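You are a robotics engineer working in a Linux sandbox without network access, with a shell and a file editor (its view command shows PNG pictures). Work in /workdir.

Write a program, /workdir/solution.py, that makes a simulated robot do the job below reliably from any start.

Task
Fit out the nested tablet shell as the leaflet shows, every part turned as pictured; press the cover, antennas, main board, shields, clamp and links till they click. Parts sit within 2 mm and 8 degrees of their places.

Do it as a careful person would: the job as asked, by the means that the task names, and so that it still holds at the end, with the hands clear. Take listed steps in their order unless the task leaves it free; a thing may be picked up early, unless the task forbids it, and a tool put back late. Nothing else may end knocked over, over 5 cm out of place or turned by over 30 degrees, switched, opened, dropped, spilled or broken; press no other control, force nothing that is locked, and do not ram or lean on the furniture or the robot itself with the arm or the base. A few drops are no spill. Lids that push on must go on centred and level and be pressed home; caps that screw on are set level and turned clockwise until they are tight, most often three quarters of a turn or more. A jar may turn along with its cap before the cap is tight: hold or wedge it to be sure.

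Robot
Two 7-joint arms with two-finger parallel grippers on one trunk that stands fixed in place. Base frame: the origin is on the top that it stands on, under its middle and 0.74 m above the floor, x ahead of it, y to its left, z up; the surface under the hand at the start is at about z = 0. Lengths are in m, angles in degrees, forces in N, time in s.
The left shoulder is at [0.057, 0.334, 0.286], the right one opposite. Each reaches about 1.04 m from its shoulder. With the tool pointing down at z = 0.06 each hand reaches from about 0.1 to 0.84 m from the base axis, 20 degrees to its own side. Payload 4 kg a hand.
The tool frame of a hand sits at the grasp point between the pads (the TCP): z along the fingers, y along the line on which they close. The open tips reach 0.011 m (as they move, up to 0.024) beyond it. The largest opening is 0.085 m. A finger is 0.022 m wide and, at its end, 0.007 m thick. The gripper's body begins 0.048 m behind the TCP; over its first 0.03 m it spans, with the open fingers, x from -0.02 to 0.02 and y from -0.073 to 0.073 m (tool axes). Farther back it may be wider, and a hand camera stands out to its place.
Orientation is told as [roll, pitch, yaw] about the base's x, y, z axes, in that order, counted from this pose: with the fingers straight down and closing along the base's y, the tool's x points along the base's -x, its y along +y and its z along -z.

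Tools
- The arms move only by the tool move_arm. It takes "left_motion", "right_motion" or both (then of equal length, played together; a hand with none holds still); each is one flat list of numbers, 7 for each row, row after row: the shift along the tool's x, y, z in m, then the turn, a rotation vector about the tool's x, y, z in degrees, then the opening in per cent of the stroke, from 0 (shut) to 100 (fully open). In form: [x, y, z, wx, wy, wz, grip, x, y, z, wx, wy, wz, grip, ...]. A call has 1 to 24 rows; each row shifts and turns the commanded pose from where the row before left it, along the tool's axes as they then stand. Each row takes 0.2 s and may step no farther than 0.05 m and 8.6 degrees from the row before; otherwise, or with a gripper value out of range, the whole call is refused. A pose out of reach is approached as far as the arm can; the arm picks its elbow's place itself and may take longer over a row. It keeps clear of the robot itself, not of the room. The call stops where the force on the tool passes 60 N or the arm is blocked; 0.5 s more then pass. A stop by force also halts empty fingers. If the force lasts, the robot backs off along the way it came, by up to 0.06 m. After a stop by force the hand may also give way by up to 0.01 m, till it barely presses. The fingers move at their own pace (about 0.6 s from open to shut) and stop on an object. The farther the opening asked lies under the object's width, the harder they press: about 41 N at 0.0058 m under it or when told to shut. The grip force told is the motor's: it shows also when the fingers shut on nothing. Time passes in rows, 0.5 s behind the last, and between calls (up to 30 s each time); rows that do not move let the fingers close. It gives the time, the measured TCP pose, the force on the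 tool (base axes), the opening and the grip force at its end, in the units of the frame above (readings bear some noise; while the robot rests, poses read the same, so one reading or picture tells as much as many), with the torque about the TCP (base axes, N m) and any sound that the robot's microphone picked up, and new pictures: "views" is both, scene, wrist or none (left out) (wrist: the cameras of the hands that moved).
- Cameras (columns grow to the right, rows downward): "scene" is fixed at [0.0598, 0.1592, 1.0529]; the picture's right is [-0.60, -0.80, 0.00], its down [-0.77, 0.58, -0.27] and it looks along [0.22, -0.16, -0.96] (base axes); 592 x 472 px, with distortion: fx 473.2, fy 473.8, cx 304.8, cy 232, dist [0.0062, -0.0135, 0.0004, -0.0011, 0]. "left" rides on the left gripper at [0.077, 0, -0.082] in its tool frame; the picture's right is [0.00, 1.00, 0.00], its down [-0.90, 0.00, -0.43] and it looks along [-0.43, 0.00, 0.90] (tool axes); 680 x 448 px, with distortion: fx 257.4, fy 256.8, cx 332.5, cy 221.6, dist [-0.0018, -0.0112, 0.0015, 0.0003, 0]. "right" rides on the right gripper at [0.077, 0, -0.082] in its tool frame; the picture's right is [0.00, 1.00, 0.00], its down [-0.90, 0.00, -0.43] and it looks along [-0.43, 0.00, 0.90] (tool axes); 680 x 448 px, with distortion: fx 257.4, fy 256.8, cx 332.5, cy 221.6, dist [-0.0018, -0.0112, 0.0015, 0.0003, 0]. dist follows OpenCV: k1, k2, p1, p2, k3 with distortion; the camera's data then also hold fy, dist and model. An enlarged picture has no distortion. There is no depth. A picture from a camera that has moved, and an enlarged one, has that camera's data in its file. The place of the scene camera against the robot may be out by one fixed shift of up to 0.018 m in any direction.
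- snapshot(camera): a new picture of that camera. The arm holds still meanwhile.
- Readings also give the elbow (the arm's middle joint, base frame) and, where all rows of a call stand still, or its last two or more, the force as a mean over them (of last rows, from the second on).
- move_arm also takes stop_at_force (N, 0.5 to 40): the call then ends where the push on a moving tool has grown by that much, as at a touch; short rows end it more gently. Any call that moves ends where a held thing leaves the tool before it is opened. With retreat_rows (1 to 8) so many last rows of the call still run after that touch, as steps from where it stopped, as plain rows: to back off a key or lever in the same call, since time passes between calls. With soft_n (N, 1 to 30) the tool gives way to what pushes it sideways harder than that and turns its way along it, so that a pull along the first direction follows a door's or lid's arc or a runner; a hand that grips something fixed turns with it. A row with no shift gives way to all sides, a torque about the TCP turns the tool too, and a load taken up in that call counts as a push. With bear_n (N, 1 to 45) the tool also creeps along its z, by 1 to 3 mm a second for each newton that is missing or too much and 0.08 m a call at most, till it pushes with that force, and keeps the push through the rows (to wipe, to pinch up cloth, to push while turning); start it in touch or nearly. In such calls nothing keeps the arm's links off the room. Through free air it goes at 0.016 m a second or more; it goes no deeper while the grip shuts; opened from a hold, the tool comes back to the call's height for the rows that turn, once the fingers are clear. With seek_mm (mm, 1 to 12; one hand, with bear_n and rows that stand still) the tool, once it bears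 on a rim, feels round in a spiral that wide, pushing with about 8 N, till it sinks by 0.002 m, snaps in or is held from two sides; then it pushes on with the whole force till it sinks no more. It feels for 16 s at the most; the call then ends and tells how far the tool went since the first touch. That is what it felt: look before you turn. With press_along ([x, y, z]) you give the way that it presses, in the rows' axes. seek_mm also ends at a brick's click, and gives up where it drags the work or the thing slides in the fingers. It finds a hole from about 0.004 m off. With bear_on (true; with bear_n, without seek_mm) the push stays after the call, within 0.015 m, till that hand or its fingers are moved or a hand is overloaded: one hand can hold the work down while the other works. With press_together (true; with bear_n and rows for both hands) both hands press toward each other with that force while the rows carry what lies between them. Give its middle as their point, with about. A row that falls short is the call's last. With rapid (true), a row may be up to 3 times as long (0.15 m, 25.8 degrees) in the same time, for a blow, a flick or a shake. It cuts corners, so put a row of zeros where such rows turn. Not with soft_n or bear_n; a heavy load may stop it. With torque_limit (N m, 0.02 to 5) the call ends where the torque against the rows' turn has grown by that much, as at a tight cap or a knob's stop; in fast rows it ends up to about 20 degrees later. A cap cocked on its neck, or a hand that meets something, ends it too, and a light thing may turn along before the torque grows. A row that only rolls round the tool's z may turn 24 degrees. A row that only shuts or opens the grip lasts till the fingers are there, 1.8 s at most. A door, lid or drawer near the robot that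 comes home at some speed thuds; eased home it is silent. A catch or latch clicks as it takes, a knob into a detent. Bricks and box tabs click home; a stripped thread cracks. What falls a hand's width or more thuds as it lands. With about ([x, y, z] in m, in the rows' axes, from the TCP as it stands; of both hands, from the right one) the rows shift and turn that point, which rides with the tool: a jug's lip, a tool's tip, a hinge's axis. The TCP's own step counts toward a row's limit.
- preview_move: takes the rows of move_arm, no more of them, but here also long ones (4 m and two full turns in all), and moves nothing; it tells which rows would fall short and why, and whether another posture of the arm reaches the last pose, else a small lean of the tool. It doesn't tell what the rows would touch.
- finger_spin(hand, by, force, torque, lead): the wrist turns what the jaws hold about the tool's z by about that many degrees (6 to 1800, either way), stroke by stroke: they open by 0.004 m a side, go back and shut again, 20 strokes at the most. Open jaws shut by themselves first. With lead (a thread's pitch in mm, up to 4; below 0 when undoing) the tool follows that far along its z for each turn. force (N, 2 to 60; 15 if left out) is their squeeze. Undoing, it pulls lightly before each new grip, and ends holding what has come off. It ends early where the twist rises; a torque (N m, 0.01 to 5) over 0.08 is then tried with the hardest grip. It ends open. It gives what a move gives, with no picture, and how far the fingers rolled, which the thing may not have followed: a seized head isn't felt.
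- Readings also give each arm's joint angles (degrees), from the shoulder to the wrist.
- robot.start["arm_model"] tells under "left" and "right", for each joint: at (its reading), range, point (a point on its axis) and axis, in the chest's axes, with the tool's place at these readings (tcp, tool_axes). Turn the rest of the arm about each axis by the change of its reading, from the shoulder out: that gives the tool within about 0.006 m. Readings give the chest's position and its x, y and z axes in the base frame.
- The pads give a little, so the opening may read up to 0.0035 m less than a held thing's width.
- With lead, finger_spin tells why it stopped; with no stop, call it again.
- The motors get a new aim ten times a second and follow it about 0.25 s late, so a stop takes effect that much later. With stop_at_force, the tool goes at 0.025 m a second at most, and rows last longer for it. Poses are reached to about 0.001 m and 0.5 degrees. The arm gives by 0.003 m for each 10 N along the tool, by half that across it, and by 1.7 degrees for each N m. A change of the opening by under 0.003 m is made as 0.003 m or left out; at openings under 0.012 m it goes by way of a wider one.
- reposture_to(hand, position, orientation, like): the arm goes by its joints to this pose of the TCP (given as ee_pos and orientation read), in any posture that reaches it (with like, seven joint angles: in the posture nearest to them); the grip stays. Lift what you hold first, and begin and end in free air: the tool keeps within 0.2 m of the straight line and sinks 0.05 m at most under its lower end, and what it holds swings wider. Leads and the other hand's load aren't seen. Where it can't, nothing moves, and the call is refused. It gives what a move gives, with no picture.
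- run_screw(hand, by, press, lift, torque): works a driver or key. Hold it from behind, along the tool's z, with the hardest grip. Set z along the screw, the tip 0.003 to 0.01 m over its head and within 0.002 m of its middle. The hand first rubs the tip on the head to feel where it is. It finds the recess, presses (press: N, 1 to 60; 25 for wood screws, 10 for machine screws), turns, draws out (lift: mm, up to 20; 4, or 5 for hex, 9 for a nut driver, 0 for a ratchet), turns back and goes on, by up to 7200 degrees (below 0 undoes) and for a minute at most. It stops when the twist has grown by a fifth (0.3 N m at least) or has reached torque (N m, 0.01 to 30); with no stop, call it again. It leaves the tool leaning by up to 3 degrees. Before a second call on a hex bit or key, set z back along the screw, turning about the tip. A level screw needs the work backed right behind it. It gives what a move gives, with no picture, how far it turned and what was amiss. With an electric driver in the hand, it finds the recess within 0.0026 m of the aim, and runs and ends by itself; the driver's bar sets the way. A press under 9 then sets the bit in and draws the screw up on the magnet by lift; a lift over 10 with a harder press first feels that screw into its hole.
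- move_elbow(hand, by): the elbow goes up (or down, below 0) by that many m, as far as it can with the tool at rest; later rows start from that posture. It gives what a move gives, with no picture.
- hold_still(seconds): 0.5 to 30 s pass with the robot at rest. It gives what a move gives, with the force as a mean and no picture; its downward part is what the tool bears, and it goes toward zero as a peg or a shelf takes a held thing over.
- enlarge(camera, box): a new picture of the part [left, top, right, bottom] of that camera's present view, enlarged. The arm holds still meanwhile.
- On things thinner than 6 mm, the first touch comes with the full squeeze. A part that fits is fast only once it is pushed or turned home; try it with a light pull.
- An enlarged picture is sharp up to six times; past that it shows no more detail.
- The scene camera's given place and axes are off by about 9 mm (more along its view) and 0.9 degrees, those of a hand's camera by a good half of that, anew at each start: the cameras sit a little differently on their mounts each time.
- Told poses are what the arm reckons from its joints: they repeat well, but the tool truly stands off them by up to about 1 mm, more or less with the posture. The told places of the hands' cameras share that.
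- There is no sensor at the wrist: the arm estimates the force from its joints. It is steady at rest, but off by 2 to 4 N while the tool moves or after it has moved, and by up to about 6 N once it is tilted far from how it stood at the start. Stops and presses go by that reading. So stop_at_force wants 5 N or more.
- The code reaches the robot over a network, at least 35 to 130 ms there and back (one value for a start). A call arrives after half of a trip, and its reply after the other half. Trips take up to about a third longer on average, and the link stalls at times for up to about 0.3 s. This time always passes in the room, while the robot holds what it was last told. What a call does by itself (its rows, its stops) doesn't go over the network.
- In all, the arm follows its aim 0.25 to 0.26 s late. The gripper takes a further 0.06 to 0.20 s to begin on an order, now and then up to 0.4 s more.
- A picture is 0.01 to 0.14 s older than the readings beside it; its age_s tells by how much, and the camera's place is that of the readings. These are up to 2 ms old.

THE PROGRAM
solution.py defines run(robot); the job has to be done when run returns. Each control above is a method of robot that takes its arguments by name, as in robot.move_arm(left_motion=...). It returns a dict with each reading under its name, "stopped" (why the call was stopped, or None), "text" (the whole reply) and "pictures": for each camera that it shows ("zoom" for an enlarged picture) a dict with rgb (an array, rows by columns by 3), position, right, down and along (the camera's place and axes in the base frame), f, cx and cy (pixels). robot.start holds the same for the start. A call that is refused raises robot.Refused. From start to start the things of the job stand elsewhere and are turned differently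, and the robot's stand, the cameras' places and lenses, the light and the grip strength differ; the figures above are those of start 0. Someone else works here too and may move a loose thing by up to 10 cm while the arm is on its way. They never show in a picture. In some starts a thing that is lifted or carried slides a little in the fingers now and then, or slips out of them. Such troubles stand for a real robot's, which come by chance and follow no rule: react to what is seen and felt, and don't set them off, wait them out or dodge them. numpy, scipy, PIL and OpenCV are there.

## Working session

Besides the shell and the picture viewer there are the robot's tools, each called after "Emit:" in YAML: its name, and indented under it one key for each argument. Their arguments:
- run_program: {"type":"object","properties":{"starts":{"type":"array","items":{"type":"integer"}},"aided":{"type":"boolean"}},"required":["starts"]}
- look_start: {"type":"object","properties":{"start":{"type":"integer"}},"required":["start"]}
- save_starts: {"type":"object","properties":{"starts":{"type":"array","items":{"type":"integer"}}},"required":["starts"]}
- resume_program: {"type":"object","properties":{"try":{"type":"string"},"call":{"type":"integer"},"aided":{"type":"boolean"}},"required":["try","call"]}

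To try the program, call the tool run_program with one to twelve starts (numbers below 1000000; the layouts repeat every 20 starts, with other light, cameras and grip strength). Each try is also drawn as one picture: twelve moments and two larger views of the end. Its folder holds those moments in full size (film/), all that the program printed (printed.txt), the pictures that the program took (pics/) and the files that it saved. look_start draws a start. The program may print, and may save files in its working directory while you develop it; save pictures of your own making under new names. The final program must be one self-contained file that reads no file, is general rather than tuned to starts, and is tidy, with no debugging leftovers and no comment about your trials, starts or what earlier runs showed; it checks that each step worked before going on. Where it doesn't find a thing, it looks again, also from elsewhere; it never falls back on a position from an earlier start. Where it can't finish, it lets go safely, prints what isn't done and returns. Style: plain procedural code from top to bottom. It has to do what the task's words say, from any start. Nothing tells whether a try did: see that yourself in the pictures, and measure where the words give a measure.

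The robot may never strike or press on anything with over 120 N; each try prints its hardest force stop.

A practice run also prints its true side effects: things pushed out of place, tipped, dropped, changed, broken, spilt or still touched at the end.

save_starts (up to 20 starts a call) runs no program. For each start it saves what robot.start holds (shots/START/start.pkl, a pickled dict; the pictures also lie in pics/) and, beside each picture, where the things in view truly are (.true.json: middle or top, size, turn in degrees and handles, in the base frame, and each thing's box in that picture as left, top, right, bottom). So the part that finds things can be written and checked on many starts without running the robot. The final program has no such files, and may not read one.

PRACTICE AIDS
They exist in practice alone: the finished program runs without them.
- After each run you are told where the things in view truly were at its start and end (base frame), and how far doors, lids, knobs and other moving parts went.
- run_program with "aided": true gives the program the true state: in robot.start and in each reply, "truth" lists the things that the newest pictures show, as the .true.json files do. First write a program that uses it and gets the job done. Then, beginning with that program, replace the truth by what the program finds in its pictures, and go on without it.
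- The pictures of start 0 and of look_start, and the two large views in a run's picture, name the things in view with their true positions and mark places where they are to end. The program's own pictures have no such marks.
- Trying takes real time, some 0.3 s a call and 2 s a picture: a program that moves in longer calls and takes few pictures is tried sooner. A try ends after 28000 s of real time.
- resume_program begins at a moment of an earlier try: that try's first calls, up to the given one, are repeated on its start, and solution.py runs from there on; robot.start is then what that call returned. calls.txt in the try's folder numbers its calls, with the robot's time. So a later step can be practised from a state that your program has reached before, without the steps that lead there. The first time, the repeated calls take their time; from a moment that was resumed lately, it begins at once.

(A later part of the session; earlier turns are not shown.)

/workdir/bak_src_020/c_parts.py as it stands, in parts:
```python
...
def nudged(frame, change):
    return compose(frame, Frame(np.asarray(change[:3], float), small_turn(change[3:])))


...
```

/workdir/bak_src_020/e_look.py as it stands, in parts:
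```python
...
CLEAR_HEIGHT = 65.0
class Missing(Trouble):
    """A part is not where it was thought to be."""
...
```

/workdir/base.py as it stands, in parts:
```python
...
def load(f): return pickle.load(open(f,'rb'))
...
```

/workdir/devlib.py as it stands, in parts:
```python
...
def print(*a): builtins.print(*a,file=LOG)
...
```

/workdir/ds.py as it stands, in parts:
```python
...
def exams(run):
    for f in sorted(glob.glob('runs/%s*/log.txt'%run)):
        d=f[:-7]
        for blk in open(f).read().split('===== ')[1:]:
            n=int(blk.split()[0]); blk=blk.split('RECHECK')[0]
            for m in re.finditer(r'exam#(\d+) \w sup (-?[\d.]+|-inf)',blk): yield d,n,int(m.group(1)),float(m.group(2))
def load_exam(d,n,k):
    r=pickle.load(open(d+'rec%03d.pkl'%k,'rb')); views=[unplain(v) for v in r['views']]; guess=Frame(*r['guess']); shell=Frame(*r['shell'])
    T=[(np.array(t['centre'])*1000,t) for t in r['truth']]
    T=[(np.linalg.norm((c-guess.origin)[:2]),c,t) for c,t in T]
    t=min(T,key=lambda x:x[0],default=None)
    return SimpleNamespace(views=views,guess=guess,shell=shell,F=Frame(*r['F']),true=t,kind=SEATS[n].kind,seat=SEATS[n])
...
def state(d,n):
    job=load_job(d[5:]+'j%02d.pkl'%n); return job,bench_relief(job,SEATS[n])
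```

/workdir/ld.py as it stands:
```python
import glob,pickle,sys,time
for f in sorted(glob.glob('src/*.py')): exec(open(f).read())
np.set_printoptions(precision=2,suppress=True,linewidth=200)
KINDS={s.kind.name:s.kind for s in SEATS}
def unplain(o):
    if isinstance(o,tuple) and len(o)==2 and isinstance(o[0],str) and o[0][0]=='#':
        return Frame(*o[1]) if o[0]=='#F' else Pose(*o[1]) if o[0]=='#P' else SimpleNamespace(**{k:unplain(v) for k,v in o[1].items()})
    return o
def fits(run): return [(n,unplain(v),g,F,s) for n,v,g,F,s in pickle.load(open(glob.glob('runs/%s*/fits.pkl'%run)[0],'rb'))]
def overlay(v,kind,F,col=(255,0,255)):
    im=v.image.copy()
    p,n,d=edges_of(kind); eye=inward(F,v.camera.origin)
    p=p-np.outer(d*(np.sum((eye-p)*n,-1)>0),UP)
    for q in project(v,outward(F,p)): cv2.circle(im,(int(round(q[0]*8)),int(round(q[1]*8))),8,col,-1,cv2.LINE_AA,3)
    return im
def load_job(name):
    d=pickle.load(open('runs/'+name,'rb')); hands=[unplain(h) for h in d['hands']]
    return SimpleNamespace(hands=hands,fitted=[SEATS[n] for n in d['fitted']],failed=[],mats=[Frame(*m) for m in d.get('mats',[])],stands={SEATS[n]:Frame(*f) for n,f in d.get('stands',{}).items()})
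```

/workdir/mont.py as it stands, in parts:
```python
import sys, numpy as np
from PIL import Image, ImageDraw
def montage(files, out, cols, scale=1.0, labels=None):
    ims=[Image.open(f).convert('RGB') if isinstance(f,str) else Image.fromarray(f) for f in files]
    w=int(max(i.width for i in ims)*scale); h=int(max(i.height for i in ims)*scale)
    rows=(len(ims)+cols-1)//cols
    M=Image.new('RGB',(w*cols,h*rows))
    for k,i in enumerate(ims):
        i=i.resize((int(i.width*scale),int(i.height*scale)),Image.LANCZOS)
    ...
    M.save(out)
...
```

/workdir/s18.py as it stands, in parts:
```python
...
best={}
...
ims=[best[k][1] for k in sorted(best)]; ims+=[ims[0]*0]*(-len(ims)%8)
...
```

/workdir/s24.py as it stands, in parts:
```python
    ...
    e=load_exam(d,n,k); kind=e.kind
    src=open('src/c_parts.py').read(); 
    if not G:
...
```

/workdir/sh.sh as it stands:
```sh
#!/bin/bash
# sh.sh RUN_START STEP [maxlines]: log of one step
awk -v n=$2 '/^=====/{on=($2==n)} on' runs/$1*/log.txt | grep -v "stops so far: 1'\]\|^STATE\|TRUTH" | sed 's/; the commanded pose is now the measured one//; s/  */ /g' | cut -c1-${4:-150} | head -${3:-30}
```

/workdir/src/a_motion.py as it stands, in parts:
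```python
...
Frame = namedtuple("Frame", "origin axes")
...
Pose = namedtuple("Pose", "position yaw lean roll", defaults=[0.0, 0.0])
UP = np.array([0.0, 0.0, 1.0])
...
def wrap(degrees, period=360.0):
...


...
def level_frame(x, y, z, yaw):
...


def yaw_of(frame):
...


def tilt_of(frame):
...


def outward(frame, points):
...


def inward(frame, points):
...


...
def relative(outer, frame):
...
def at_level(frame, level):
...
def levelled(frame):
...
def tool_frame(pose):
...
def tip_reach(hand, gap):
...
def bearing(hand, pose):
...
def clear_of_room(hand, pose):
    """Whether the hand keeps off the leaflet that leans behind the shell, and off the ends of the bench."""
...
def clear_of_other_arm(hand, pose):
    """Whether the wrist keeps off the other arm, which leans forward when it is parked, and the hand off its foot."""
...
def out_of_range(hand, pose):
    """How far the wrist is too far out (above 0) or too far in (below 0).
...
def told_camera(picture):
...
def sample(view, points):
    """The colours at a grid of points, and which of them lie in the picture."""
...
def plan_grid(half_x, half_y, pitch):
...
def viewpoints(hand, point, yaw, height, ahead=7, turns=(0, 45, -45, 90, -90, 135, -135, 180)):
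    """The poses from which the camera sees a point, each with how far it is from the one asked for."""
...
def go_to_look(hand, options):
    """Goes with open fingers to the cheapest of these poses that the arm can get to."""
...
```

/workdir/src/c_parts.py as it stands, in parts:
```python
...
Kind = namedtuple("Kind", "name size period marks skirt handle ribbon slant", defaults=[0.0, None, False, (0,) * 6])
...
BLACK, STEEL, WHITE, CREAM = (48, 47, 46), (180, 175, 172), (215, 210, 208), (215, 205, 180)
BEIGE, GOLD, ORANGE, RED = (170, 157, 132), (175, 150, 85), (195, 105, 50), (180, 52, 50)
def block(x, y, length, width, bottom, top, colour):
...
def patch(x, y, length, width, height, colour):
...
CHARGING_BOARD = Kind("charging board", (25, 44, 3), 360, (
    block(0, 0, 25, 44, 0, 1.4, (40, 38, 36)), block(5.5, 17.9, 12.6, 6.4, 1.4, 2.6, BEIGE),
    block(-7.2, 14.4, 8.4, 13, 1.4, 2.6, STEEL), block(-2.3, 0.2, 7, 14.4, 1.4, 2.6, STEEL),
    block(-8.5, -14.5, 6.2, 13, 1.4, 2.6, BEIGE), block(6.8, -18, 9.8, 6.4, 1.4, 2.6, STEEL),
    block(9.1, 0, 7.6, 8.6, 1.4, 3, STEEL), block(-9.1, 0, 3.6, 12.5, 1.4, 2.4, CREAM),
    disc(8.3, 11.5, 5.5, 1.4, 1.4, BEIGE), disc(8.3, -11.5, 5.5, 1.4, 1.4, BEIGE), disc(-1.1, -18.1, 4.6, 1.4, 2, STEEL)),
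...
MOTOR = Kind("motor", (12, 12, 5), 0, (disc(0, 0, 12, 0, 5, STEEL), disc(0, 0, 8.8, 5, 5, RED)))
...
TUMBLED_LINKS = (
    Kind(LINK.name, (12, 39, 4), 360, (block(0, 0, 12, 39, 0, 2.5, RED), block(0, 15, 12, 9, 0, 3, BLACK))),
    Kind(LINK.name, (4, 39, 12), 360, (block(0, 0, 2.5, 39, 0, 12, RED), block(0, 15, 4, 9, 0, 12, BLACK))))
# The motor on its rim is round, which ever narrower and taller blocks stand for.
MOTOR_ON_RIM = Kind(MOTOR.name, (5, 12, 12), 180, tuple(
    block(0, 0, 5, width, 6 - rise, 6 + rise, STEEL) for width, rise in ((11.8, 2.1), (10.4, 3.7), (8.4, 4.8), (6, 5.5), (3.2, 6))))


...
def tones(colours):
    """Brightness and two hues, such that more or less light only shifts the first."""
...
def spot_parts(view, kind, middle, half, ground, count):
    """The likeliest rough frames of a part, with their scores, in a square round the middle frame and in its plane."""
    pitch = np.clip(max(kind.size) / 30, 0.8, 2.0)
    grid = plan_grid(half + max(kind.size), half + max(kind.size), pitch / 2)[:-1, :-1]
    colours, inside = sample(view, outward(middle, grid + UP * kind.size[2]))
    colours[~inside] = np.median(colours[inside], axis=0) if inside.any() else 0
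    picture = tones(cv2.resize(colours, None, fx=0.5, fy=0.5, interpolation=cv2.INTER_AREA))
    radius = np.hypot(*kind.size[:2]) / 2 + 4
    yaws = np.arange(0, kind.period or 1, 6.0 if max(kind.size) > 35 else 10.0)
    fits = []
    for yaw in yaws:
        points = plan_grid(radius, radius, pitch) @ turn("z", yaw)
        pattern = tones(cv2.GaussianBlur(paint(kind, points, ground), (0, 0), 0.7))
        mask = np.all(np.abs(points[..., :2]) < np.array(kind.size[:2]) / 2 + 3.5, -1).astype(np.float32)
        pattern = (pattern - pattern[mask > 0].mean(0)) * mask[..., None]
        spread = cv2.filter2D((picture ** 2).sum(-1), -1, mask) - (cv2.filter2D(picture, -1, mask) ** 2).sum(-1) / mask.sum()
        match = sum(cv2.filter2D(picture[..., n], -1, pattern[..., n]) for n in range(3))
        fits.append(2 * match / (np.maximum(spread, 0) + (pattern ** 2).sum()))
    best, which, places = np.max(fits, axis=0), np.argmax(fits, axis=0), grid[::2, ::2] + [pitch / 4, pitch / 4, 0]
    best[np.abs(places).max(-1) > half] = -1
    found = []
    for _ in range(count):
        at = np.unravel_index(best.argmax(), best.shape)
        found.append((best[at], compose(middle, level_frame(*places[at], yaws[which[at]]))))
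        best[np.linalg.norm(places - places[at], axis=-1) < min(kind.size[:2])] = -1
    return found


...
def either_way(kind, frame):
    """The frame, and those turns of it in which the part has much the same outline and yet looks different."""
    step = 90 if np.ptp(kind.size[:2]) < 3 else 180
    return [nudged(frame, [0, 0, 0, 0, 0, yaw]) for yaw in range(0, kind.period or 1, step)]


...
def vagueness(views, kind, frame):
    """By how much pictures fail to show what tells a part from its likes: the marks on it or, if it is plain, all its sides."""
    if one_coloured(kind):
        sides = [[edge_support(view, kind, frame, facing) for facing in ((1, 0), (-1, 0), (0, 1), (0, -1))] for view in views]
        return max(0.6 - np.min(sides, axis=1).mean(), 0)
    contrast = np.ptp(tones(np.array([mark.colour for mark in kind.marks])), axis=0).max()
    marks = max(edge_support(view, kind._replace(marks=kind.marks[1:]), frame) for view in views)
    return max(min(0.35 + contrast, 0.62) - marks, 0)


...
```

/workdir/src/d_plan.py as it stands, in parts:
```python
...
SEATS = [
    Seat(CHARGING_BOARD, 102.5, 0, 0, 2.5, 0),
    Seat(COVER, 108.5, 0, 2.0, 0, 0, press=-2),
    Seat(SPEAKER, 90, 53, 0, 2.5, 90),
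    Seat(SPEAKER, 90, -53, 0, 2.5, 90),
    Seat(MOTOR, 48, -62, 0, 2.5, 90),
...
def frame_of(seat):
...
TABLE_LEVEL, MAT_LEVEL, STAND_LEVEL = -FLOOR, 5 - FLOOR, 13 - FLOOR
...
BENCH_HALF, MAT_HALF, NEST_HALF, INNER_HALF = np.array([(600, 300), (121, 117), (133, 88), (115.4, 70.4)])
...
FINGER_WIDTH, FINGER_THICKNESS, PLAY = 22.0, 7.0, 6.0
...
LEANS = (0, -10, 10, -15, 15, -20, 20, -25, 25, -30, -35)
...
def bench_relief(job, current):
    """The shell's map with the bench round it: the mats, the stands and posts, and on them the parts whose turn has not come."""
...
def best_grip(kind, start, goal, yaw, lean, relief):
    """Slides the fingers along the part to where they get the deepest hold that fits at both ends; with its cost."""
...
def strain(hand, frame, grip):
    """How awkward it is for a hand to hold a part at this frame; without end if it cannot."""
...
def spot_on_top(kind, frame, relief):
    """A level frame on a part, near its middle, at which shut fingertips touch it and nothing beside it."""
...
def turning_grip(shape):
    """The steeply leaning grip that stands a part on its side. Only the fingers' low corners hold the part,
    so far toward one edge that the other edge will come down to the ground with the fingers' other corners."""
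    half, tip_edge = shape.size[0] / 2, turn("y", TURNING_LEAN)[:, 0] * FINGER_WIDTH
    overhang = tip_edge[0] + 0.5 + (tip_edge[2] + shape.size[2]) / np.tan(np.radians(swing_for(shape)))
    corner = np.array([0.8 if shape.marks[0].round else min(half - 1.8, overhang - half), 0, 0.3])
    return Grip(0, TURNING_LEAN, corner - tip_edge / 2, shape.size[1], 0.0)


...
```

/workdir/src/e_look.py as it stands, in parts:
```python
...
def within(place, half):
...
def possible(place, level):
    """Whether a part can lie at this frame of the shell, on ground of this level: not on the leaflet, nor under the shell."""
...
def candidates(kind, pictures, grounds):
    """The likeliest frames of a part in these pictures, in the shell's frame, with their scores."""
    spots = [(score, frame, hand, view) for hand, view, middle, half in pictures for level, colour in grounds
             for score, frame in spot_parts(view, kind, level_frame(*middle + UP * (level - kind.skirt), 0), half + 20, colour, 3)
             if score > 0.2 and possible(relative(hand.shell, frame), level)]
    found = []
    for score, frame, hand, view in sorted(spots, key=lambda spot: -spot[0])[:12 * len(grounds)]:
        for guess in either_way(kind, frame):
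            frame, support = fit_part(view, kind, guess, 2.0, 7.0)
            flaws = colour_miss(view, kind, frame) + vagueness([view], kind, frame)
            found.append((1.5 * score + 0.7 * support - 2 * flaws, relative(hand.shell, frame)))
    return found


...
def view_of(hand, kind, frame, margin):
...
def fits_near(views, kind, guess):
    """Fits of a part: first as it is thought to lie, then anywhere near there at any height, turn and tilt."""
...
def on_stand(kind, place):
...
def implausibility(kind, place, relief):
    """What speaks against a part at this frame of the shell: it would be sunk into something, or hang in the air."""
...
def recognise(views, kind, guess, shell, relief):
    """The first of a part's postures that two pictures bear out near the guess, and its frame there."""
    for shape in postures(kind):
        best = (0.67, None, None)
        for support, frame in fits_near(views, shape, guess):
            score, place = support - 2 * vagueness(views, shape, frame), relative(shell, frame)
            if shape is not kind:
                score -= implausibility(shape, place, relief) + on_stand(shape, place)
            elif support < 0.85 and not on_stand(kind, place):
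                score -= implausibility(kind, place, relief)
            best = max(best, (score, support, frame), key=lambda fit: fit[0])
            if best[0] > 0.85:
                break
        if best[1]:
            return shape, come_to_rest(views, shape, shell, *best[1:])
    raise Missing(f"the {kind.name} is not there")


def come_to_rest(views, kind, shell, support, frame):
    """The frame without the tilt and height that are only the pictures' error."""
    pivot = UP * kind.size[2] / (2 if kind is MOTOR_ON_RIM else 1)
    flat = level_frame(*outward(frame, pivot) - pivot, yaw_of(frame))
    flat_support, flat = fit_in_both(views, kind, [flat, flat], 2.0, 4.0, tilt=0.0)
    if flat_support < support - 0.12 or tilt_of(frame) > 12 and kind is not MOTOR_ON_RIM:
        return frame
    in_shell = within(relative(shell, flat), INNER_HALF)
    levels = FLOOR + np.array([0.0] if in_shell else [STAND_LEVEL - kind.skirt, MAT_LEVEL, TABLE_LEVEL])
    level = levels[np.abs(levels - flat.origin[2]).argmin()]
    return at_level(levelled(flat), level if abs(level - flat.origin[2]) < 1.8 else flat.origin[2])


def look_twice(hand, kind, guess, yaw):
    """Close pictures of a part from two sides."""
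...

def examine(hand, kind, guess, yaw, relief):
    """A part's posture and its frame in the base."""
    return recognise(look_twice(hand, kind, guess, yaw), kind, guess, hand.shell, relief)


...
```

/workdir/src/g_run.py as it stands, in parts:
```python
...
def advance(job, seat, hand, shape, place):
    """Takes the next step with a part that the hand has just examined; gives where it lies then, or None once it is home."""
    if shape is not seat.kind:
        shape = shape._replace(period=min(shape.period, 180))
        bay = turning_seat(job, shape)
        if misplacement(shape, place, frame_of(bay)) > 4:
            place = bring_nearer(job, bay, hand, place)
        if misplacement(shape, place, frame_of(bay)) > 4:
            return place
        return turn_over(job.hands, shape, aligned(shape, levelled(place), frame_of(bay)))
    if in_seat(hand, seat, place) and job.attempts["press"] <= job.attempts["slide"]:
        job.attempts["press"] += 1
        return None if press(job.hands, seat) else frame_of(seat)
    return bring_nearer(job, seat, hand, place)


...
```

```bash
cd /workdir && cp -r src a_bak_src_063 && python3 - <<'E'
import re
def sub(f,a,b):
    s=open(f).read(); assert s.count(a)==1,(f,a,s.count(a)); open(f,'w').write(s.replace(a,b))
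sub('src/c_parts.py','''# The motor on its rim is round, which ever narrower and taller blocks stand for.
MOTOR_ON_RIM = Kind(MOTOR.name, (5, 12, 12), 180, tuple(
    block(0, 0, 5, width, 6 - rise, 6 + rise, STEEL) for width, rise in ((11.8, 2.1), (10.4, 3.7), (8.4, 4.8), (6, 5.5), (3.2, 6))))
''','''# The motor on its rim is round, which ever narrower and taller blocks stand for. From afar a sliver of its red face gives it away.
MOTOR_ON_RIM = Kind(MOTOR.name, (5, 12, 12), 360, tuple(
    block(0, 0, 5, width, 6 - rise, 6 + rise, STEEL) for width, rise in ((11.8, 2.1), (10.4, 3.7), (8.4, 4.8), (6, 5.5), (3.2, 6))))
RIM_FROM_AFAR = Kind(MOTOR.name, (8, 12, 8), 360, (block(-1.5, 0, 5, 12, 0, 8, (180, 170, 160)), patch(2.5, 0, 3, 8, 8, RED)))
''')
sub('src/c_parts.py','''        return max(0.6 - np.min(sides, axis=1).mean(), 0)
''','''        return max(0.6 - np.mean(sides if kind is MOTOR_ON_RIM else np.min(sides, axis=1)), 0)
''')
sub('src/e_look.py','''    spots = [(score, frame, hand, view) for hand, view, middle, half in pictures for level, colour in grounds
             for score, frame in spot_parts(view, kind, level_frame(*middle + UP * (level - kind.skirt), 0), half + 20, colour, 3)
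             if score > 0.2 and possible(relative(hand.shell, frame), level)]
    found = []
''','''    looks = RIM_FROM_AFAR if kind is MOTOR_ON_RIM else kind
    spots = [(score, frame, hand, view) for hand, view, middle, half in pictures for level, colour in grounds
             for score, frame in spot_parts(view, looks, level_frame(*middle + UP * (level - kind.skirt), 0), half + 20, colour, 3)
             if score > 0.2 and possible(relative(hand.shell, frame), level)]
    if looks is not kind:
        return [(1.6 * score, relative(hand.shell, frame)) for score, frame, hand, _ in spots]
    found = []
''')
sub('src/e_look.py','''        if best[1]:
            return shape, come_to_rest(views, shape, shell, *best[1:])
    raise Missing(f"the {kind.name} is not there")

''','''        if best[1]:
            frame = come_to_rest(views, shape, shell, *best[1:])
            return shape, red_face_ahead(views, frame) if shape is MOTOR_ON_RIM else frame
    raise Missing(f"the {kind.name} is not there")


def red_face_ahead(views, frame):
    """The frame of the motor on its rim, with x the way that its red face looks."""
    votes = 0.0
    for view in views:
        ahead, _, above = inward(frame, view.camera.origin)
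        face = plan_grid(2, 2, 1.0)[..., ::-1] + np.multiply(MOTOR_ON_RIM.size, [np.sign(ahead), 0, 1]) / 2
        votes += ahead / above * (np.median(tones(sample(view, outward(frame, face))[0])[..., 1]) - 0.4)
    return nudged(frame, [0, 0, 0, 0, 0, 180 * (votes < 0)])

''')
sub('src/g_run.py','''        shape = shape._replace(period=min(shape.period, 180))
''','''        shape = shape._replace(period=180) if shape in TUMBLED_LINKS else shape
''')
sub('src/d_plan.py','0.8 if shape.marks[0].round else','-0.3 if shape.marks[0].round else')
E
cat > s64.py <<'E'
from ld import *
cv2.setNumThreads(1)
rng=np.random.default_rng(0)
for f in sorted(glob.glob('runs/063*/rim*.pkl')):
    r=pickle.load(open(f,'rb')); views=[unplain(v) for v in r['views']]; shell=Frame(*r['shell']); guess=Frame(*r['guess'])
    d=f[:f.rfind('/')]; job=load_job(d[5:]+'/j04.pkl'); relief=bench_relief(job,SEATS[4])
    t=[t for t in r['truth'] if 'motor' in t['name']][0]; c=np.array(t['centre'])*1000
    print(f,t['yaw'])
    for k in range(3):
        g=nudged(guess,[*rng.normal(0,3,2),rng.choice([0,-5]),0,0,rng.uniform(0,360)])
        try:
            shape,F=recognise(views,MOTOR,g,shell,relief)
            info=[]
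            for view in views:
                a,_,b=inward(F,view.camera.origin); face=plan_grid(2, 2, 1.0)[..., ::-1] + np.multiply(MOTOR_ON_RIM.size, [np.sign(a), 0, 1]) / 2
                info.append((a/b,np.median(tones(sample(view, outward(F, face))[0])[..., 1])))
            print('   ',shape.size,outward(F,UP*6)-c,'%.0f tilt %.0f'%(yaw_of(F),tilt_of(F)),np.ravel(info))
        except Missing: print('    none')
E
time python3 s64.py
```

```text
runs/063_start261/rim0.pkl 4.0
    (5, 12, 12) [0.29 1.34 0.  ] 96 tilt 0 [-0.05 -0.1  -0.51 -0.11]
    (5, 12, 12) [-0.14  1.32  0.  ] 94 tilt 0 [-0.05 -0.1  -0.51 -0.11]
    (5, 12, 12) [-0.13  1.32  0.  ] 94 tilt 0 [-0.05 -0.1  -0.51 -0.11]
runs/063_start261/rim1.pkl 45.0
    none
    (5, 12, 12) [ 0.2   1.38 -0.5 ] 136 tilt 4 [-0.02 -0.07  0.3   0.77]
    (5, 12, 12) [0.06 1.52 0.  ] 137 tilt 0 [0.02 0.03 0.34 0.77]
runs/063_start265/rim0.pkl 96.0
    (5, 12, 12) [0.28 0.08 0.  ] 6 tilt 0 [-0.13 -0.12 -0.08 -0.13]
    (5, 12, 12) [0.27 0.07 0.  ] 6 tilt 0 [-0.13 -0.12 -0.08 -0.13]
    (5, 12, 12) [0.27 0.07 0.  ] 6 tilt 0 [-0.13 -0.12 -0.08 -0.13]
runs/063_start266/rim0.pkl 32.0
    (5, 12, 12) [-0.21  0.07  0.  ] 120 tilt 0 [-0.1  -0.05  0.42  0.83]
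    (5, 12, 12) [-0.22  0.07  0.  ] 120 tilt 0 [-0.1  -0.05  0.42  0.84]
    none
runs/063_start266/rim1.pkl 56.0
    (5, 12, 12) [0.36 0.15 0.  ] 145 tilt 0 [-0.1  -0.03 -0.48 -0.05]
    (5, 12, 12) [0.36 0.15 0.  ] 145 tilt 0 [-0.1  -0.03 -0.48 -0.05]
    (5, 12, 12) [0.37 0.14 0.  ] 145 tilt 0 [-0.1  -0.03 -0.48 -0.05]
runs/063_start270/rim0.pkl -64.0
    none
    none
    none
real	1m5.683s
user	1m5.685s
sys	0m0.168s
```

```bash
cd /workdir && python3 - <<'E'
def sub(f,a,b):
    s=open(f).read(); assert s.count(a)==1,(f,a,s.count(a)); open(f,'w').write(s.replace(a,b))
sub('src/e_look.py','''    looks = RIM_FROM_AFAR if kind is MOTOR_ON_RIM else kind
''','')
sub('src/e_look.py','spot_parts(view, looks, level','spot_parts(view, kind, level')
sub('src/e_look.py','    if looks is not kind:\n','    if kind is MOTOR_ON_RIM:\n')
sub('src/c_parts.py','''    pitch = np.clip(max(kind.size) / 30, 0.8, 2.0)
''','''    kind = RIM_FROM_AFAR if kind is MOTOR_ON_RIM else kind
    pitch = np.clip(max(kind.size) / 30, 0.8, 2.0)
''')
E
time python3 s64.py
```

```text
runs/063_start261/rim0.pkl 4.0
    (5, 12, 12) [0.04 1.35 0.  ] 97 tilt 0 [-0.05 -0.1  -0.51 -0.11]
    (5, 12, 12) [-0.37  1.34  0.  ] 95 tilt 0 [-0.05 -0.1  -0.51 -0.12]
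    none
runs/063_start261/rim1.pkl 45.0
    none
    (5, 12, 12) [ 0.2   1.38 -0.5 ] 136 tilt 4 [-0.02 -0.07  0.3   0.77]
    (5, 12, 12) [0.06 1.52 0.  ] 137 tilt 0 [0.02 0.03 0.34 0.77]
runs/063_start265/rim0.pkl 96.0
    (5, 12, 12) [0.27 0.07 0.  ] 7 tilt 0 [-0.13 -0.12 -0.08 -0.13]
    (5, 12, 12) [0.28 0.08 0.  ] 6 tilt 0 [-0.13 -0.12 -0.09 -0.13]
    (5, 12, 12) [0.28 0.07 0.  ] 6 tilt 0 [-0.13 -0.12 -0.08 -0.13]
runs/063_start266/rim0.pkl 32.0
    (5, 12, 12) [-0.21  0.07  0.  ] 120 tilt 0 [-0.1  -0.05  0.42  0.83]
    (5, 12, 12) [-0.22  0.07  0.  ] 120 tilt 0 [-0.1  -0.05  0.42  0.84]
    (5, 12, 12) [-0.22  0.07  0.  ] 120 tilt 0 [-0.1  -0.05  0.42  0.84]
runs/063_start266/rim1.pkl 56.0
    (5, 12, 12) [0.37 0.15 0.  ] 145 tilt 0 [-0.1  -0.03 -0.48 -0.05]
    (5, 12, 12) [0.37 0.13 0.  ] 145 tilt 0 [-0.1  -0.04 -0.48 -0.05]
    (5, 12, 12) [0.36 0.15 0.  ] 145 tilt 0 [-0.1  -0.03 -0.48 -0.05]
runs/063_start270/rim0.pkl -64.0
    none
    (5, 12, 12) [-0.46  0.23  0.  ] 27 tilt 0 [-0.07  0.01  0.14  0.56]
    none
real	1m24.101s
user	1m24.119s
sys	0m0.136s
```

```bash
cd /workdir && cat > s65.py <<'E'
# false positives of the rim model on exam views of other parts
from ds import *
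cv2.setNumThreads(1)
rng=np.random.default_rng(0)
L=[e for e in exams('048') if e[1]!=4]; print(len(L)); idx=rng.permutation(len(L))[:60]; out=[]
for i in idx:
    d,n,k,s=L[i]
    try: e=load_exam(d,n,k); job,relief=state(d,n)
    except Exception as x: continue
    best=(-9,0,None)
    g=levelled(e.guess)
    if g.origin[2]>10 and not within(relative(e.shell,g),NEST_HALF): g=at_level(g,5)
    for support,frame in fits_near(e.views,MOTOR_ON_RIM,g):
        place=relative(e.shell,frame)
        best=max(best,(support-2*vagueness(e.views,MOTOR_ON_RIM,frame)-implausibility(MOTOR_ON_RIM,place,relief)-on_stand(MOTOR_ON_RIM,place),support,frame),key=lambda b:b[0])
    out.append((round(float(best[0]),2),round(float(best[1]),2),e.kind.name,d[-4:],k))
print(len(out),sorted(out,reverse=True)[:10])
E
time python3 s65.py
```

```text
609
60 [(0.9, 0.9, 'speaker', '152/', 22), (0.77, 0.77, 'front camera', '155/', 46), (0.73, 0.88, 'charging board', '150/', 3), (0.73, 0.8, 'battery cell', '148/', 112), (0.73, 0.73, 'speaker', '152/', 10), (0.73, 0.73, 'charging board', '143/', 0), (0.7, 0.7, 'battery cell', '140/', 124), (0.68, 0.73, 'battery cell', '146/', 106), (0.67, 0.67, 'battery cell', '157/', 90), (0.61, 0.72, 'battery cell', '155/', 109)]
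real	3m15.783s
user	3m15.591s
sys	0m0.290s
```

```bash
cd /workdir && python3 - <<'E'
def sub(f,a,b):
    s=open(f).read(); assert s.count(a)==1,(f,a,s.count(a)); open(f,'w').write(s.replace(a,b))
s=open('src/e_look.py').read()
a=s.index('            frame = come_to_rest(views, shape, shell, *best[1:])'); b=s.index('def come_to_rest')
s=s[:a]+'''            return shape, come_to_rest(views, shape, shell, *best[1:])
    raise Missing(f"the {kind.name} is not there")


'''+s[b:]
open('src/e_look.py','w').write(s)
sub('src/e_look.py','''def examine(hand, kind, guess, yaw, relief):
    """A part's posture and its frame in the base."""
    return recognise(look_twice(hand, kind, guess, yaw), kind, guess, hand.shell, relief)
''','''def find_red_face(hand, frame):
    """Looks at the motor on its rim from either side; gives its frame with x the way that its red face looks."""
    face = plan_grid(2, 2, 1.0)[..., ::-1] + np.multiply(MOTOR_ON_RIM.size, [0.5, 0, 0.5])
    for side in (frame, nudged(frame, [0, 0, 0, 0, 0, 180])):
        options = [(cost, pose, inward(side, outward(tool_frame(pose), hand.mount.origin)))
                   for cost, pose in viewpoints(hand, side.origin, hand.pose.yaw, CLEAR_HEIGHT)]
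        go_to_look(hand, [(cost - 30 * min(eye[0] / eye[2], 0.4), pose) for cost, pose, eye in options])
        colours, _ = sample(view_of(hand, MOTOR_ON_RIM, side, 10), outward(side, face))
        if np.median(colours[..., 0] - 1.5 * colours[..., 1]) > 0:
            return side
    raise Missing("what stands there has no red face")


def examine(hand, kind, guess, yaw, relief):
    """A part's posture and its frame in the base."""
    shape, frame = recognise(look_twice(hand, kind, guess, yaw), kind, guess, hand.shell, relief)
    return shape, find_red_face(hand, frame) if shape is MOTOR_ON_RIM else frame
''')
sub('src/c_parts.py','''    step = 90 if np.ptp(kind.size[:2]) < 3 else 180
''','''    step = 40 if kind is MOTOR_ON_RIM else 90 if np.ptp(kind.size[:2]) < 3 else 180
''')
sub('s64.py',"np.median(tones(sample(view, outward(F, face))[0])[..., 1])","(lambda c:np.median(c[...,0]/c[...,1]))(sample(view, outward(F, face))[0])")
E
time python3 s64.py
```

```text
runs/063_start261/rim0.pkl 4.0
    (5, 12, 12) [0.77 1.39 0.  ] 96 tilt 0 [-0.05  0.92 -0.51  0.92]
    (5, 12, 12) [-0.13  1.32  0.  ] 94 tilt 0 [-0.05  0.92 -0.51  0.92]
    (5, 12, 12) [-0.14  1.32  0.  ] 94 tilt 0 [-0.05  0.92 -0.51  0.92]
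runs/063_start261/rim1.pkl 45.0
    (5, 12, 12) [ 0.37  1.43 -0.96] 135 tilt 3 [-0.02  0.92  0.31  2.56]
    (5, 12, 12) [ 0.2   1.38 -0.5 ] 136 tilt 4 [-0.02  0.94  0.3   2.57]
    (5, 12, 12) [0.06 1.52 0.  ] 137 tilt 0 [0.02 1.04 0.34 2.57]
runs/063_start265/rim0.pkl 96.0
    (5, 12, 12) [0.27 0.07 0.  ] 7 tilt 0 [-0.13  0.94 -0.08  0.93]
    (5, 12, 12) [0.27 0.06 0.  ] -173 tilt 0 [0.13 0.94 0.08 0.93]
    (5, 12, 12) [0.28 0.07 0.  ] 6 tilt 0 [-0.13  0.94 -0.08  0.93]
runs/063_start266/rim0.pkl 32.0
    (5, 12, 12) [-0.21  0.07  0.  ] 120 tilt 0 [-0.1   0.95  0.42  2.58]
    (5, 12, 12) [-0.22  0.07  0.  ] -60 tilt 0 [ 0.1   0.95 -0.42  2.58]
    (5, 12, 12) [-0.22  0.07  0.  ] 120 tilt 0 [-0.1   0.95  0.42  2.58]
runs/063_start266/rim1.pkl 56.0
    (5, 12, 12) [0.37 0.14 0.  ] 145 tilt 0 [-0.1   0.96 -0.48  0.95]
    (5, 12, 12) [0.37 0.14 0.  ] 145 tilt 0 [-0.1   0.96 -0.48  0.95]
    (5, 12, 12) [0.37 0.15 0.  ] -35 tilt 0 [0.1  0.96 0.48 0.95]
runs/063_start270/rim0.pkl -64.0
    (5, 12, 12) [-0.46  0.24  0.  ] 27 tilt 0 [-0.07  0.99  0.14  1.89]
    (5, 12, 12) [-0.46  0.23  0.  ] 27 tilt 0 [-0.07  0.99  0.14  1.89]
    (5, 12, 12) [-0.46  0.24  0.  ] 27 tilt 0 [-0.07  0.99  0.14  1.89]
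real	1m4.260s
user	1m4.322s
sys	0m0.104s
```

```bash
cd /workdir && ./sh.sh 063_start271 0 60 190 | grep -v "nudged\|push\|elbow"
```

```text
===== 0 charging board
 exam#0 r sup 0.92/1 [341.1 150.5] z 13.0 yaw 5 tilt 0.0 moved 0.4 | true [-0.1 -0.4 0.5] tilt 0 yaw 95.0
 carry right grip 180 0 [-0. 0. -1.2] drop 4.0 d 369
 conf#1 sup 0.78 [ 0.32 -0.18]
 open 39.0 gap 44.1 sq 22.0 F [-3.4 0.3 0.7] t=214.4
 ## 131 move_arm t=219 ['heard: thud']
 turned by -1
DEV DROP at 0.07; trying again
 over#8 right at 282 113 z 114
 exam#2 r sup 0.98/1 [309.7 132.3] z 5.0 yaw 6 tilt 0.0 moved 0.1 | true [ 0.2 -0.7 0.5] tilt 0 yaw 96.0
 DRAG [ 9. -1.] 0
no hand gets there; trying again
 over#9 right at 367 59 z 114
 exam#3 r sup 0.99/1 [309.7 132.2] z 5.0 yaw 6 tilt 0.0 moved 0.1 | true [ 0.4 -0.8 0.5] tilt 0 yaw 96.0
 DRAG [-3. 9.] 0
no hand gets there; trying again
 over#10 right at 367 59 z 114
 exam#4 r sup 0.98/1 [309.8 132.2] z 5.0 yaw 6 tilt 0.0 moved 0.4 | true [ 0.4 -0.6 0.5] tilt 0 yaw 96.0
 DRAG [-9. 4.] 0
no hand gets there; trying again
 over#11 right at 366 60 z 114
 exam#5 r sup 0.98/1 [309.6 132.3] z 5.0 yaw 6 tilt 0.0 moved 0.1 | true [ 0.3 -0.9 0.5] tilt 0 yaw 96.0
 DRAG [-9. -3.] 0
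no hand gets there; trying again
 over#12 right at 366 59 z 114
 exam#6 r sup 0.98/1 [309.7 132.3] z 5.0 yaw 6 tilt 0.0 moved 0.4 | true [ 0.3 -0.7 0.5] tilt 0 yaw 96.0
 DRAG [4. 9.] 0
no hand gets there; trying again
 over#13 right at 366 59 z 114
 exam#7 r sup 0.97/1 [309.6 132.3] z 5.0 yaw 6 tilt 0.0 moved 0.2 | true [ 0.3 -0.8 0.5] tilt 0 yaw 96.0
 DRAG [-4. -9.] 0
no hand gets there; trying again
 over#14 right at 367 59 z 114
 exam#8 r sup 0.98/1 [309.7 132.3] z 5.0 yaw 6 tilt 0.0 moved 0.4 | true [ 0.3 -0.8 0.5] tilt 0 yaw 96.0
 DRAG [ 9. -1.] 0
no hand gets there; trying again
 over#15 right at 367 60 z 114
 exam#9 r sup 0.98/1 [309.7 132.3] z 5.0 yaw 6 tilt 0.0 moved 0.1 | true [ 0.3 -0.8 0.5] tilt 0 yaw 96.0
 DRAG [-29. 13.] 0
no hand gets there; trying again
 over#16 right at 367 60 z 114
 exam#10 r sup 0.98/1 [309.6 132.2] z 5.0 yaw 6 tilt 0.0 moved 0.2 | true [ 0.4 -0.9 0.5] tilt 0 yaw 96.0
 DRAG [ 3. -9.] 0
no hand gets there; trying again
 over#17 right at 367 60 z 114
 exam#11 r sup 0.98/1 [309.7 132.5] z 5.0 yaw 6 tilt 0.0 moved 0.4 | true [ 0.1 -0.8 0.5] tilt 0 yaw 96.0
 DRAG [-11. 29.] 0
no hand gets there; trying again
 over#18 right at 366 59 z 114
 exam#12 r sup 0.97/1 [309.7 132.3] z 5.0 yaw 6 tilt 0.0 moved 0.3 | true [ 0.3 -0.8 0.5] tilt 0 yaw 96.0
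 DRAG [-3. 9.] 0
no hand gets there; trying again
 over#19 right at 366 60 z 114
 exam#13 r sup 0.98/1 [309.7 132.3] z 5.0 yaw 6 tilt 0.0 moved 0.3 | true [ 0.3 -0.8 0.5] tilt 0 yaw 96.0
 DRAG [-9. 4.] 0
no hand gets there; trying again
 over#20 right at 367 59 z 114
 exam#14 r sup 0.99/1 [309.6 132.3] z 5.0 yaw 6 tilt 0.0 moved 0.1 | true [ 0.3 -0.9 0.5] tilt 0 yaw 96.0
```

```bash
cd /workdir && cat > s66.py <<'E'
from ld import *
job=load_job('063_start271/j00.pkl'); job.relief=bench_relief(job,SEATS[0]); job.slides=[]
h=job.hands[1]; print(h.shell.origin,yaw_of(h.shell),h.shoulder,job.stands[SEATS[0]].origin)
F=level_frame(309.7,132.3,MAT_LEVEL,6); print(outward(h.shell,F.origin))
spot=spot_on_top(CHARGING_BOARD,F,job.relief); print(spot.origin,yaw_of(spot))
for hand,lean,turned in product(job.hands[1:], (0, -12, -20, -28), (0, 90, 180, 270)):
    tip = [FINGER_WIDTH / 2 * -np.sign(lean), 0, tip_reach(hand, 0)]
    pose = Pose(outward(hand.shell, spot.origin), yaw_of(hand.shell) + yaw_of(spot) + turned, lean)
    pose = pose._replace(position=outward(tool_frame(pose), np.negative(tip)))
    print(lean,turned,out_of_range(hand,pose),clear_of_room(hand,pose),clear_of_other_arm(hand,pose),wrap(pose.yaw-bearing(hand,pose)))
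for yaw in (0,180):
  for lean in LEANS:
    c,g=best_grip(CHARGING_BOARD,F,frame_of(SEATS[0]),yaw,lean,job.relief); print(yaw,lean,'%.1f'%c,strain(h,F,g),strain(h,frame_of(SEATS[0]),g))
E
python3 s66.py; grep -n -i "leaflet" runs/063_start271/printed.txt | head; python3 - <<'E'
import json,glob
for f in sorted(glob.glob('/workdir/shots/*/pics/*scene*.true.json'))[:20]:
    d=json.load(open(f)); d=d if isinstance(d,list) else d.get('things',d)
    for t in d:
        if 'leaf' in str(t.get('name','')).lower(): print(f,t)
E
ls runs/063_start271/film | head -20
```

```text
[270.01 -20.16  13.5 ] -89.74078808353434 [  58.  -335.   285.8] [341.32 150.15  -0.5 ]
[ 403.71 -329.26    5.  ]
[309.7 132.3  -5.5] 6.000000000000002
0 0 0.0 False True -84.69249538032379
0 90 0.0 False True 5.307504619676195
0 180 0.0 False True 95.3075046196762
0 270 0.0 False True -174.6924953803238
-12 0 0.0 False True -94.42082684309653
-12 90 -35.40139736280719 False True 6.387966056452825
-12 180 0.0 False True 104.74100036241583
-12 270 0.0 False True -175.46099000736473
-20 0 0.0 False True -101.77685710959945
-20 90 -156.93219212406373 False True 7.574587997017375
-20 180 0.0 False True 111.51872168288685
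-20 270 0.0 False True -175.91688130819068
-28 0 0.0 False True -108.45906585938604
-28 90 -277.4699681052632 False True 9.20438518904956
-28 180 0.0 False True 117.45637483280194
-28 270 0.0 False True -176.27445645335712
0 0 109.4 inf 0.0
0 -10 109.4 inf 6.361109362927033e-16
0 10 109.4 0.0 6.361109362927033e-16
0 -15 109.4 inf 6.361109362927033e-16
0 15 109.4 0.0 inf
0 -20 120.8 inf 0.0
0 20 120.8 0.0 inf
0 -25 120.9 inf 6.361109362927033e-16
0 25 120.9 6.361109362927033e-16 inf
0 -30 121.2 inf 6.361109362927033e-16
0 -35 121.5 inf 0.0
180 0 109.4 inf 0.0
180 -10 109.4 0.0 1.2722218725854067e-15
180 10 109.4 inf 1.2722218725854067e-15
180 -15 109.4 0.0 inf
180 15 109.4 inf 0.0
180 -20 120.8 0.0 inf
180 20 120.8 inf 0.0
180 -25 120.9 0.0 inf
180 25 120.9 inf 0.0
180 -30 121.2 6.361109362927033e-16 inf
180 -35 121.5 6.361109362927033e-16 inf
00_0s.png
01_24s.png
02_45s.png
03_72s.png
04_104s.png
05_127s.png
06_193s.png
07_226s.png
08_290s.png
09_359s.png
10_424s.png
11_524s.png
```

```bash
cd /workdir && python3 mont.py v/a.jpg 2 1.0 runs/063_start271/film/07_226s.png runs/063_start271/film/00_0s.png runs/063_start271/rec002.jpg >/dev/null; python3 - <<'E'
import pickle,cv2
from ld import *
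h,v,m,hf=pickle.load(open('runs/063_start271/over08.pkl','rb'))['pics'][0]; v=unplain(v)
h,v2,m,hf=pickle.load(open('runs/063_start271/over07.pkl','rb'))['pics'][0]; v2=unplain(v2)
cv2.imwrite('v/b1.png',v.image[...,::-1]); cv2.imwrite('v/b2.png',v2.image[...,::-1])
E
python3 mont.py v/a.jpg 2 0.9 runs/063_start271/film/07_226s.png runs/063_start271/film/00_0s.png v/b1.png v/b2.png
```

```text
(no output)
```

View /workdir/v/a.jpg

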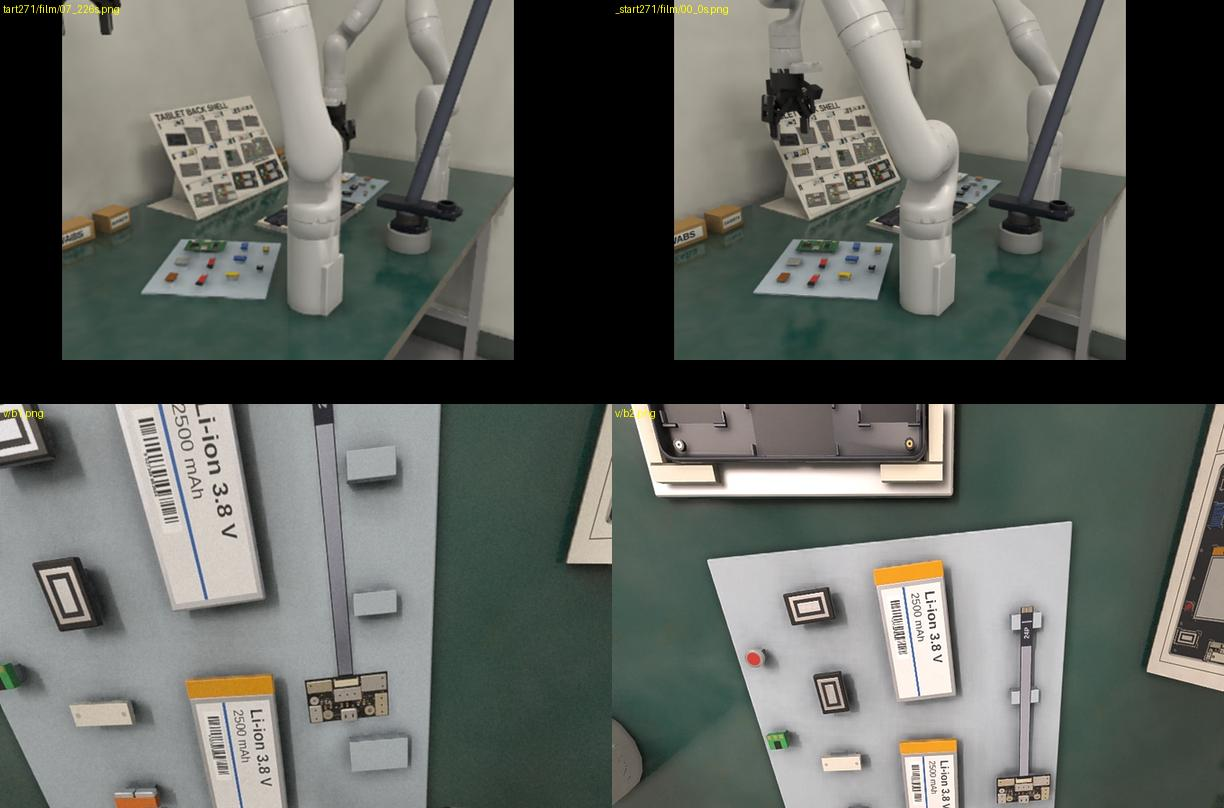

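```bash
cd /workdir && ls shots | head -30; ls shots/0 shots/0/pics; python3 - <<'E'
import pickle
d=pickle.load(open('v/layouts.pkl','rb')); print(type(d), list(d.items())[0] if isinstance(d,dict) else d[0])
E
```

```text
0
1
10
11
12
13
14
15
16
17
18
19
2
3
4
5
6
7
8
9
shots/0:
pics
start.pkl

shots/0/pics:
000_left.json
000_left.png
000_left.true.json
000_right.json
000_right.png
000_right.true.json
000_scene.json
000_scene.png
000_scene.true.json
<class 'dict'> (0, {'shell': (array([488.5,  42.6,  13.5]), array([[ 2.22044605e-16,  1.00000000e+00,  0.00000000e+00],
       [-1.00000000e+00,  2.22044605e-16, -0.00000000e+00],
       [-0.00000000e+00,  0.00000000e+00,  1.00000000e+00]])), 'rearcam': (array([266.01325521, 265.6223899 ]), -59.0), 'frontcam': (array([230.55107281, 341.82890943]), -73.0), 'clamp': (array([257.8667345 , 396.15067879]), -69.0), 'main': (array([394., 314.]), -63.0), 'lsh': (array([389.35392782, 395.80717581]), 25.0), 'ssh': (array([360.26458688, 457.30360045]), -68.0), 'ant1': (array([316.4824324 , 274.50282652]), -62.0), 'ant2': (array([288.78901191, 328.8542245 ]), 25.0), 'link1': (array([329.15157677, 372.98882949]), -61.0), 'link2': (array([299.59127086, 437.61226421]), -69.0), 'chg': (array([ 401., -368.]), 74.0), 'motor': (array([ 255., -193.]), -106.0), 'jack': (array([ 237., -254.]), 166.0), 'keys': (array([ 261., -342.]), -20.0), 'cell1': (array([ 366., -220.]), -104.0), 'cell2': (array([ 330., -339.]), -108.0), 'spk1': (array([ 308., -177.]), -103.0), 'spk2': (array([ 293., -235.]), -14.0), 'cover': (array([ 273., -290.]), -109.0)})
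```

```bash
cd /workdir && cat > s67.py <<'E'
from ld import *
L=pickle.load(open('v/layouts.pkl','rb')); ims=[]
for s in range(20):
    st=pickle.load(open('shots/%d/start.pkl'%s,'rb')); S=Frame(*L[s]['shell']); best=None
    g=plan_grid(400,170,2.0)[::-1]+[0,230,-13.5]; outs=[]
    for cam in ('scene','left','right'):
        p=st['pictures'][cam]
        v=SimpleNamespace(image=p['rgb'],camera=told_camera(p),focal=np.array([p['f'],p.get('fy',p['f'])]),dist=p.get('dist'),centre=np.array([p['cx'],p['cy']])-0.5)
        c,ins=sample(v,outward(S,g)); outs.append((c,ins&(inward(v.camera,outward(S,g))[...,2]>1)))
    im=np.zeros_like(outs[0][0])
    for c,ins in outs[::-1]: im[ins]=c[ins]
    im=im.astype(np.uint8).copy()
    for y in (135,190): cv2.line(im,(0,int((400-y)/2)),(401,int((400-y)/2)),(255,0,255),1)
    for x in (-290,290): cv2.line(im,(int((x+400)/2),0),(int((x+400)/2),171),(255,0,255),1)
    cv2.putText(im,str(s),(3,15),0,0.5,(255,255,0)); ims.append(im)
cv2.imwrite('v/a.jpg',np.vstack([np.hstack(ims[i:i+4]) for i in range(0,20,4)])[...,::-1])
E
python3 s67.py
```

```text
(no output)
```

View /workdir/v/a.jpg

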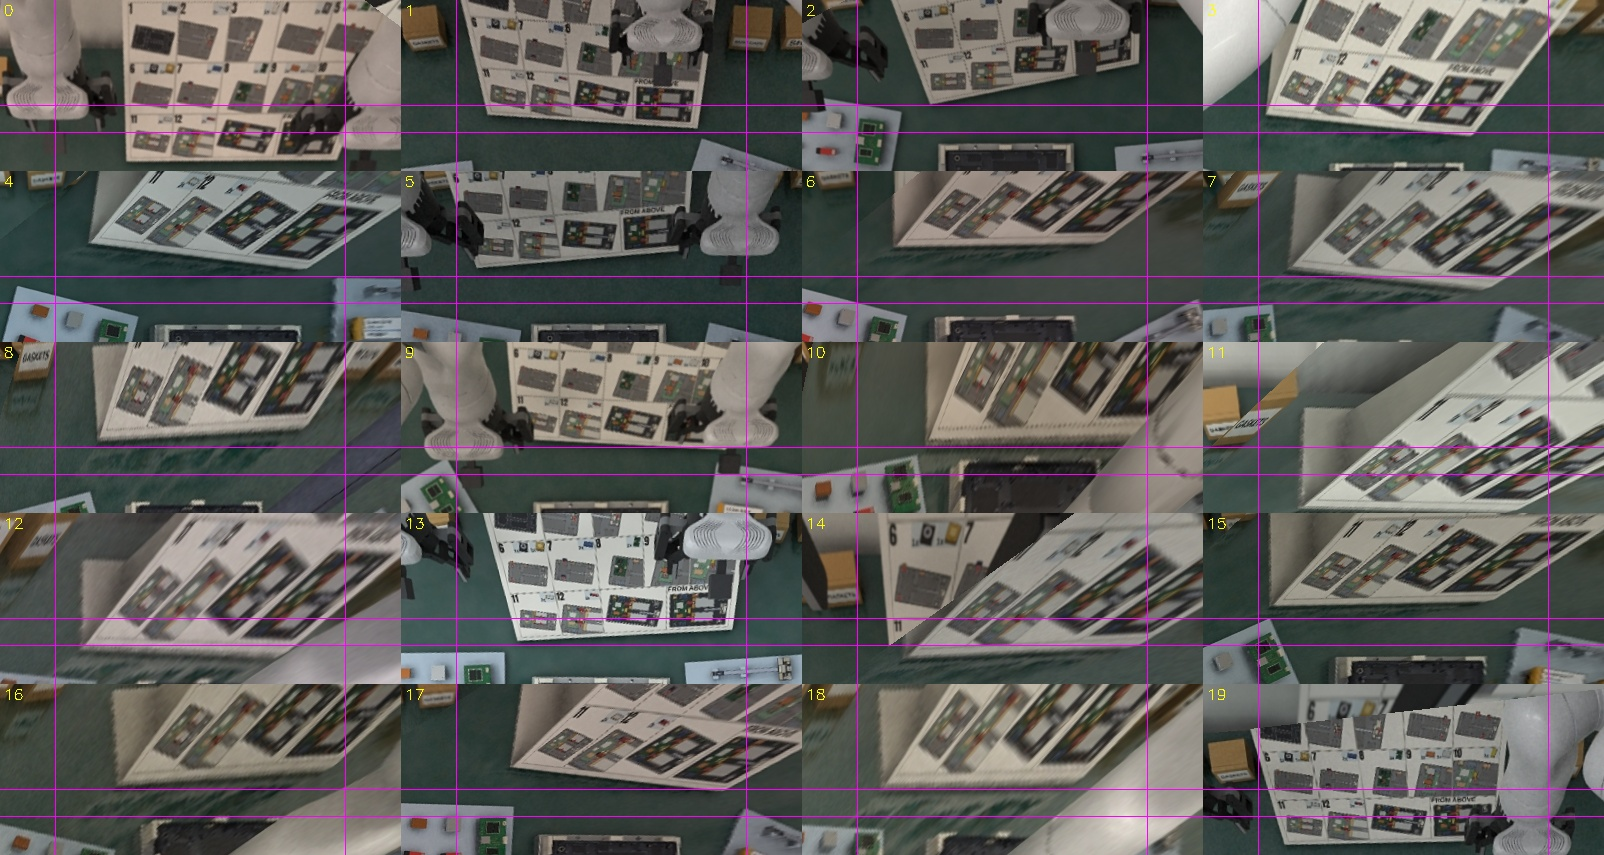

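```bash
cd /workdir && python3 - <<'E'
import re
s=open('s67.py').read()
s=s.replace("for s in range(20):\n","""SH={}
for f in sorted(glob.glob('runs/0[3-6]*/j00.pkl')):
    try: SH[int(f.split('start')[1].split('/')[0])%20]=unplain(pickle.load(open(f,'rb'))['hands'][0]).shell
    except Exception as e: pass
print({k:(v.origin[:2].round(),round(yaw_of(v))) for k,v in sorted(SH.items())})
for s in range(20):
""").replace("S=Frame(*L[s]['shell'])","S=SH.get(s,Frame(*L[s]['shell']))")
open('s67.py','w').write(s)
E
python3 s67.py
```

```text
{0: (array([320.,  30.]), -90), 1: (array([269.,  81.]), -90), 2: (array([320.,  30.]), -90), 3: (array([ 270., -220.]), -89), 4: (array([270., 130.]), -90), 5: (array([319.,  31.]), -89), 6: (array([320.,  30.]), -90), 7: (array([320.,  30.]), -90), 8: (array([ 271., -219.]), -90), 10: (array([320., 230.]), -90), 11: (array([270., -20.]), -90), 12: (array([320., -20.]), -90), 13: (array([320.,  30.]), -90), 14: (array([320.,  30.]), -90), 15: (array([320.,  30.]), -89), 17: (array([320., 130.]), -90), 19: (array([320.,  30.]), -90)}
```

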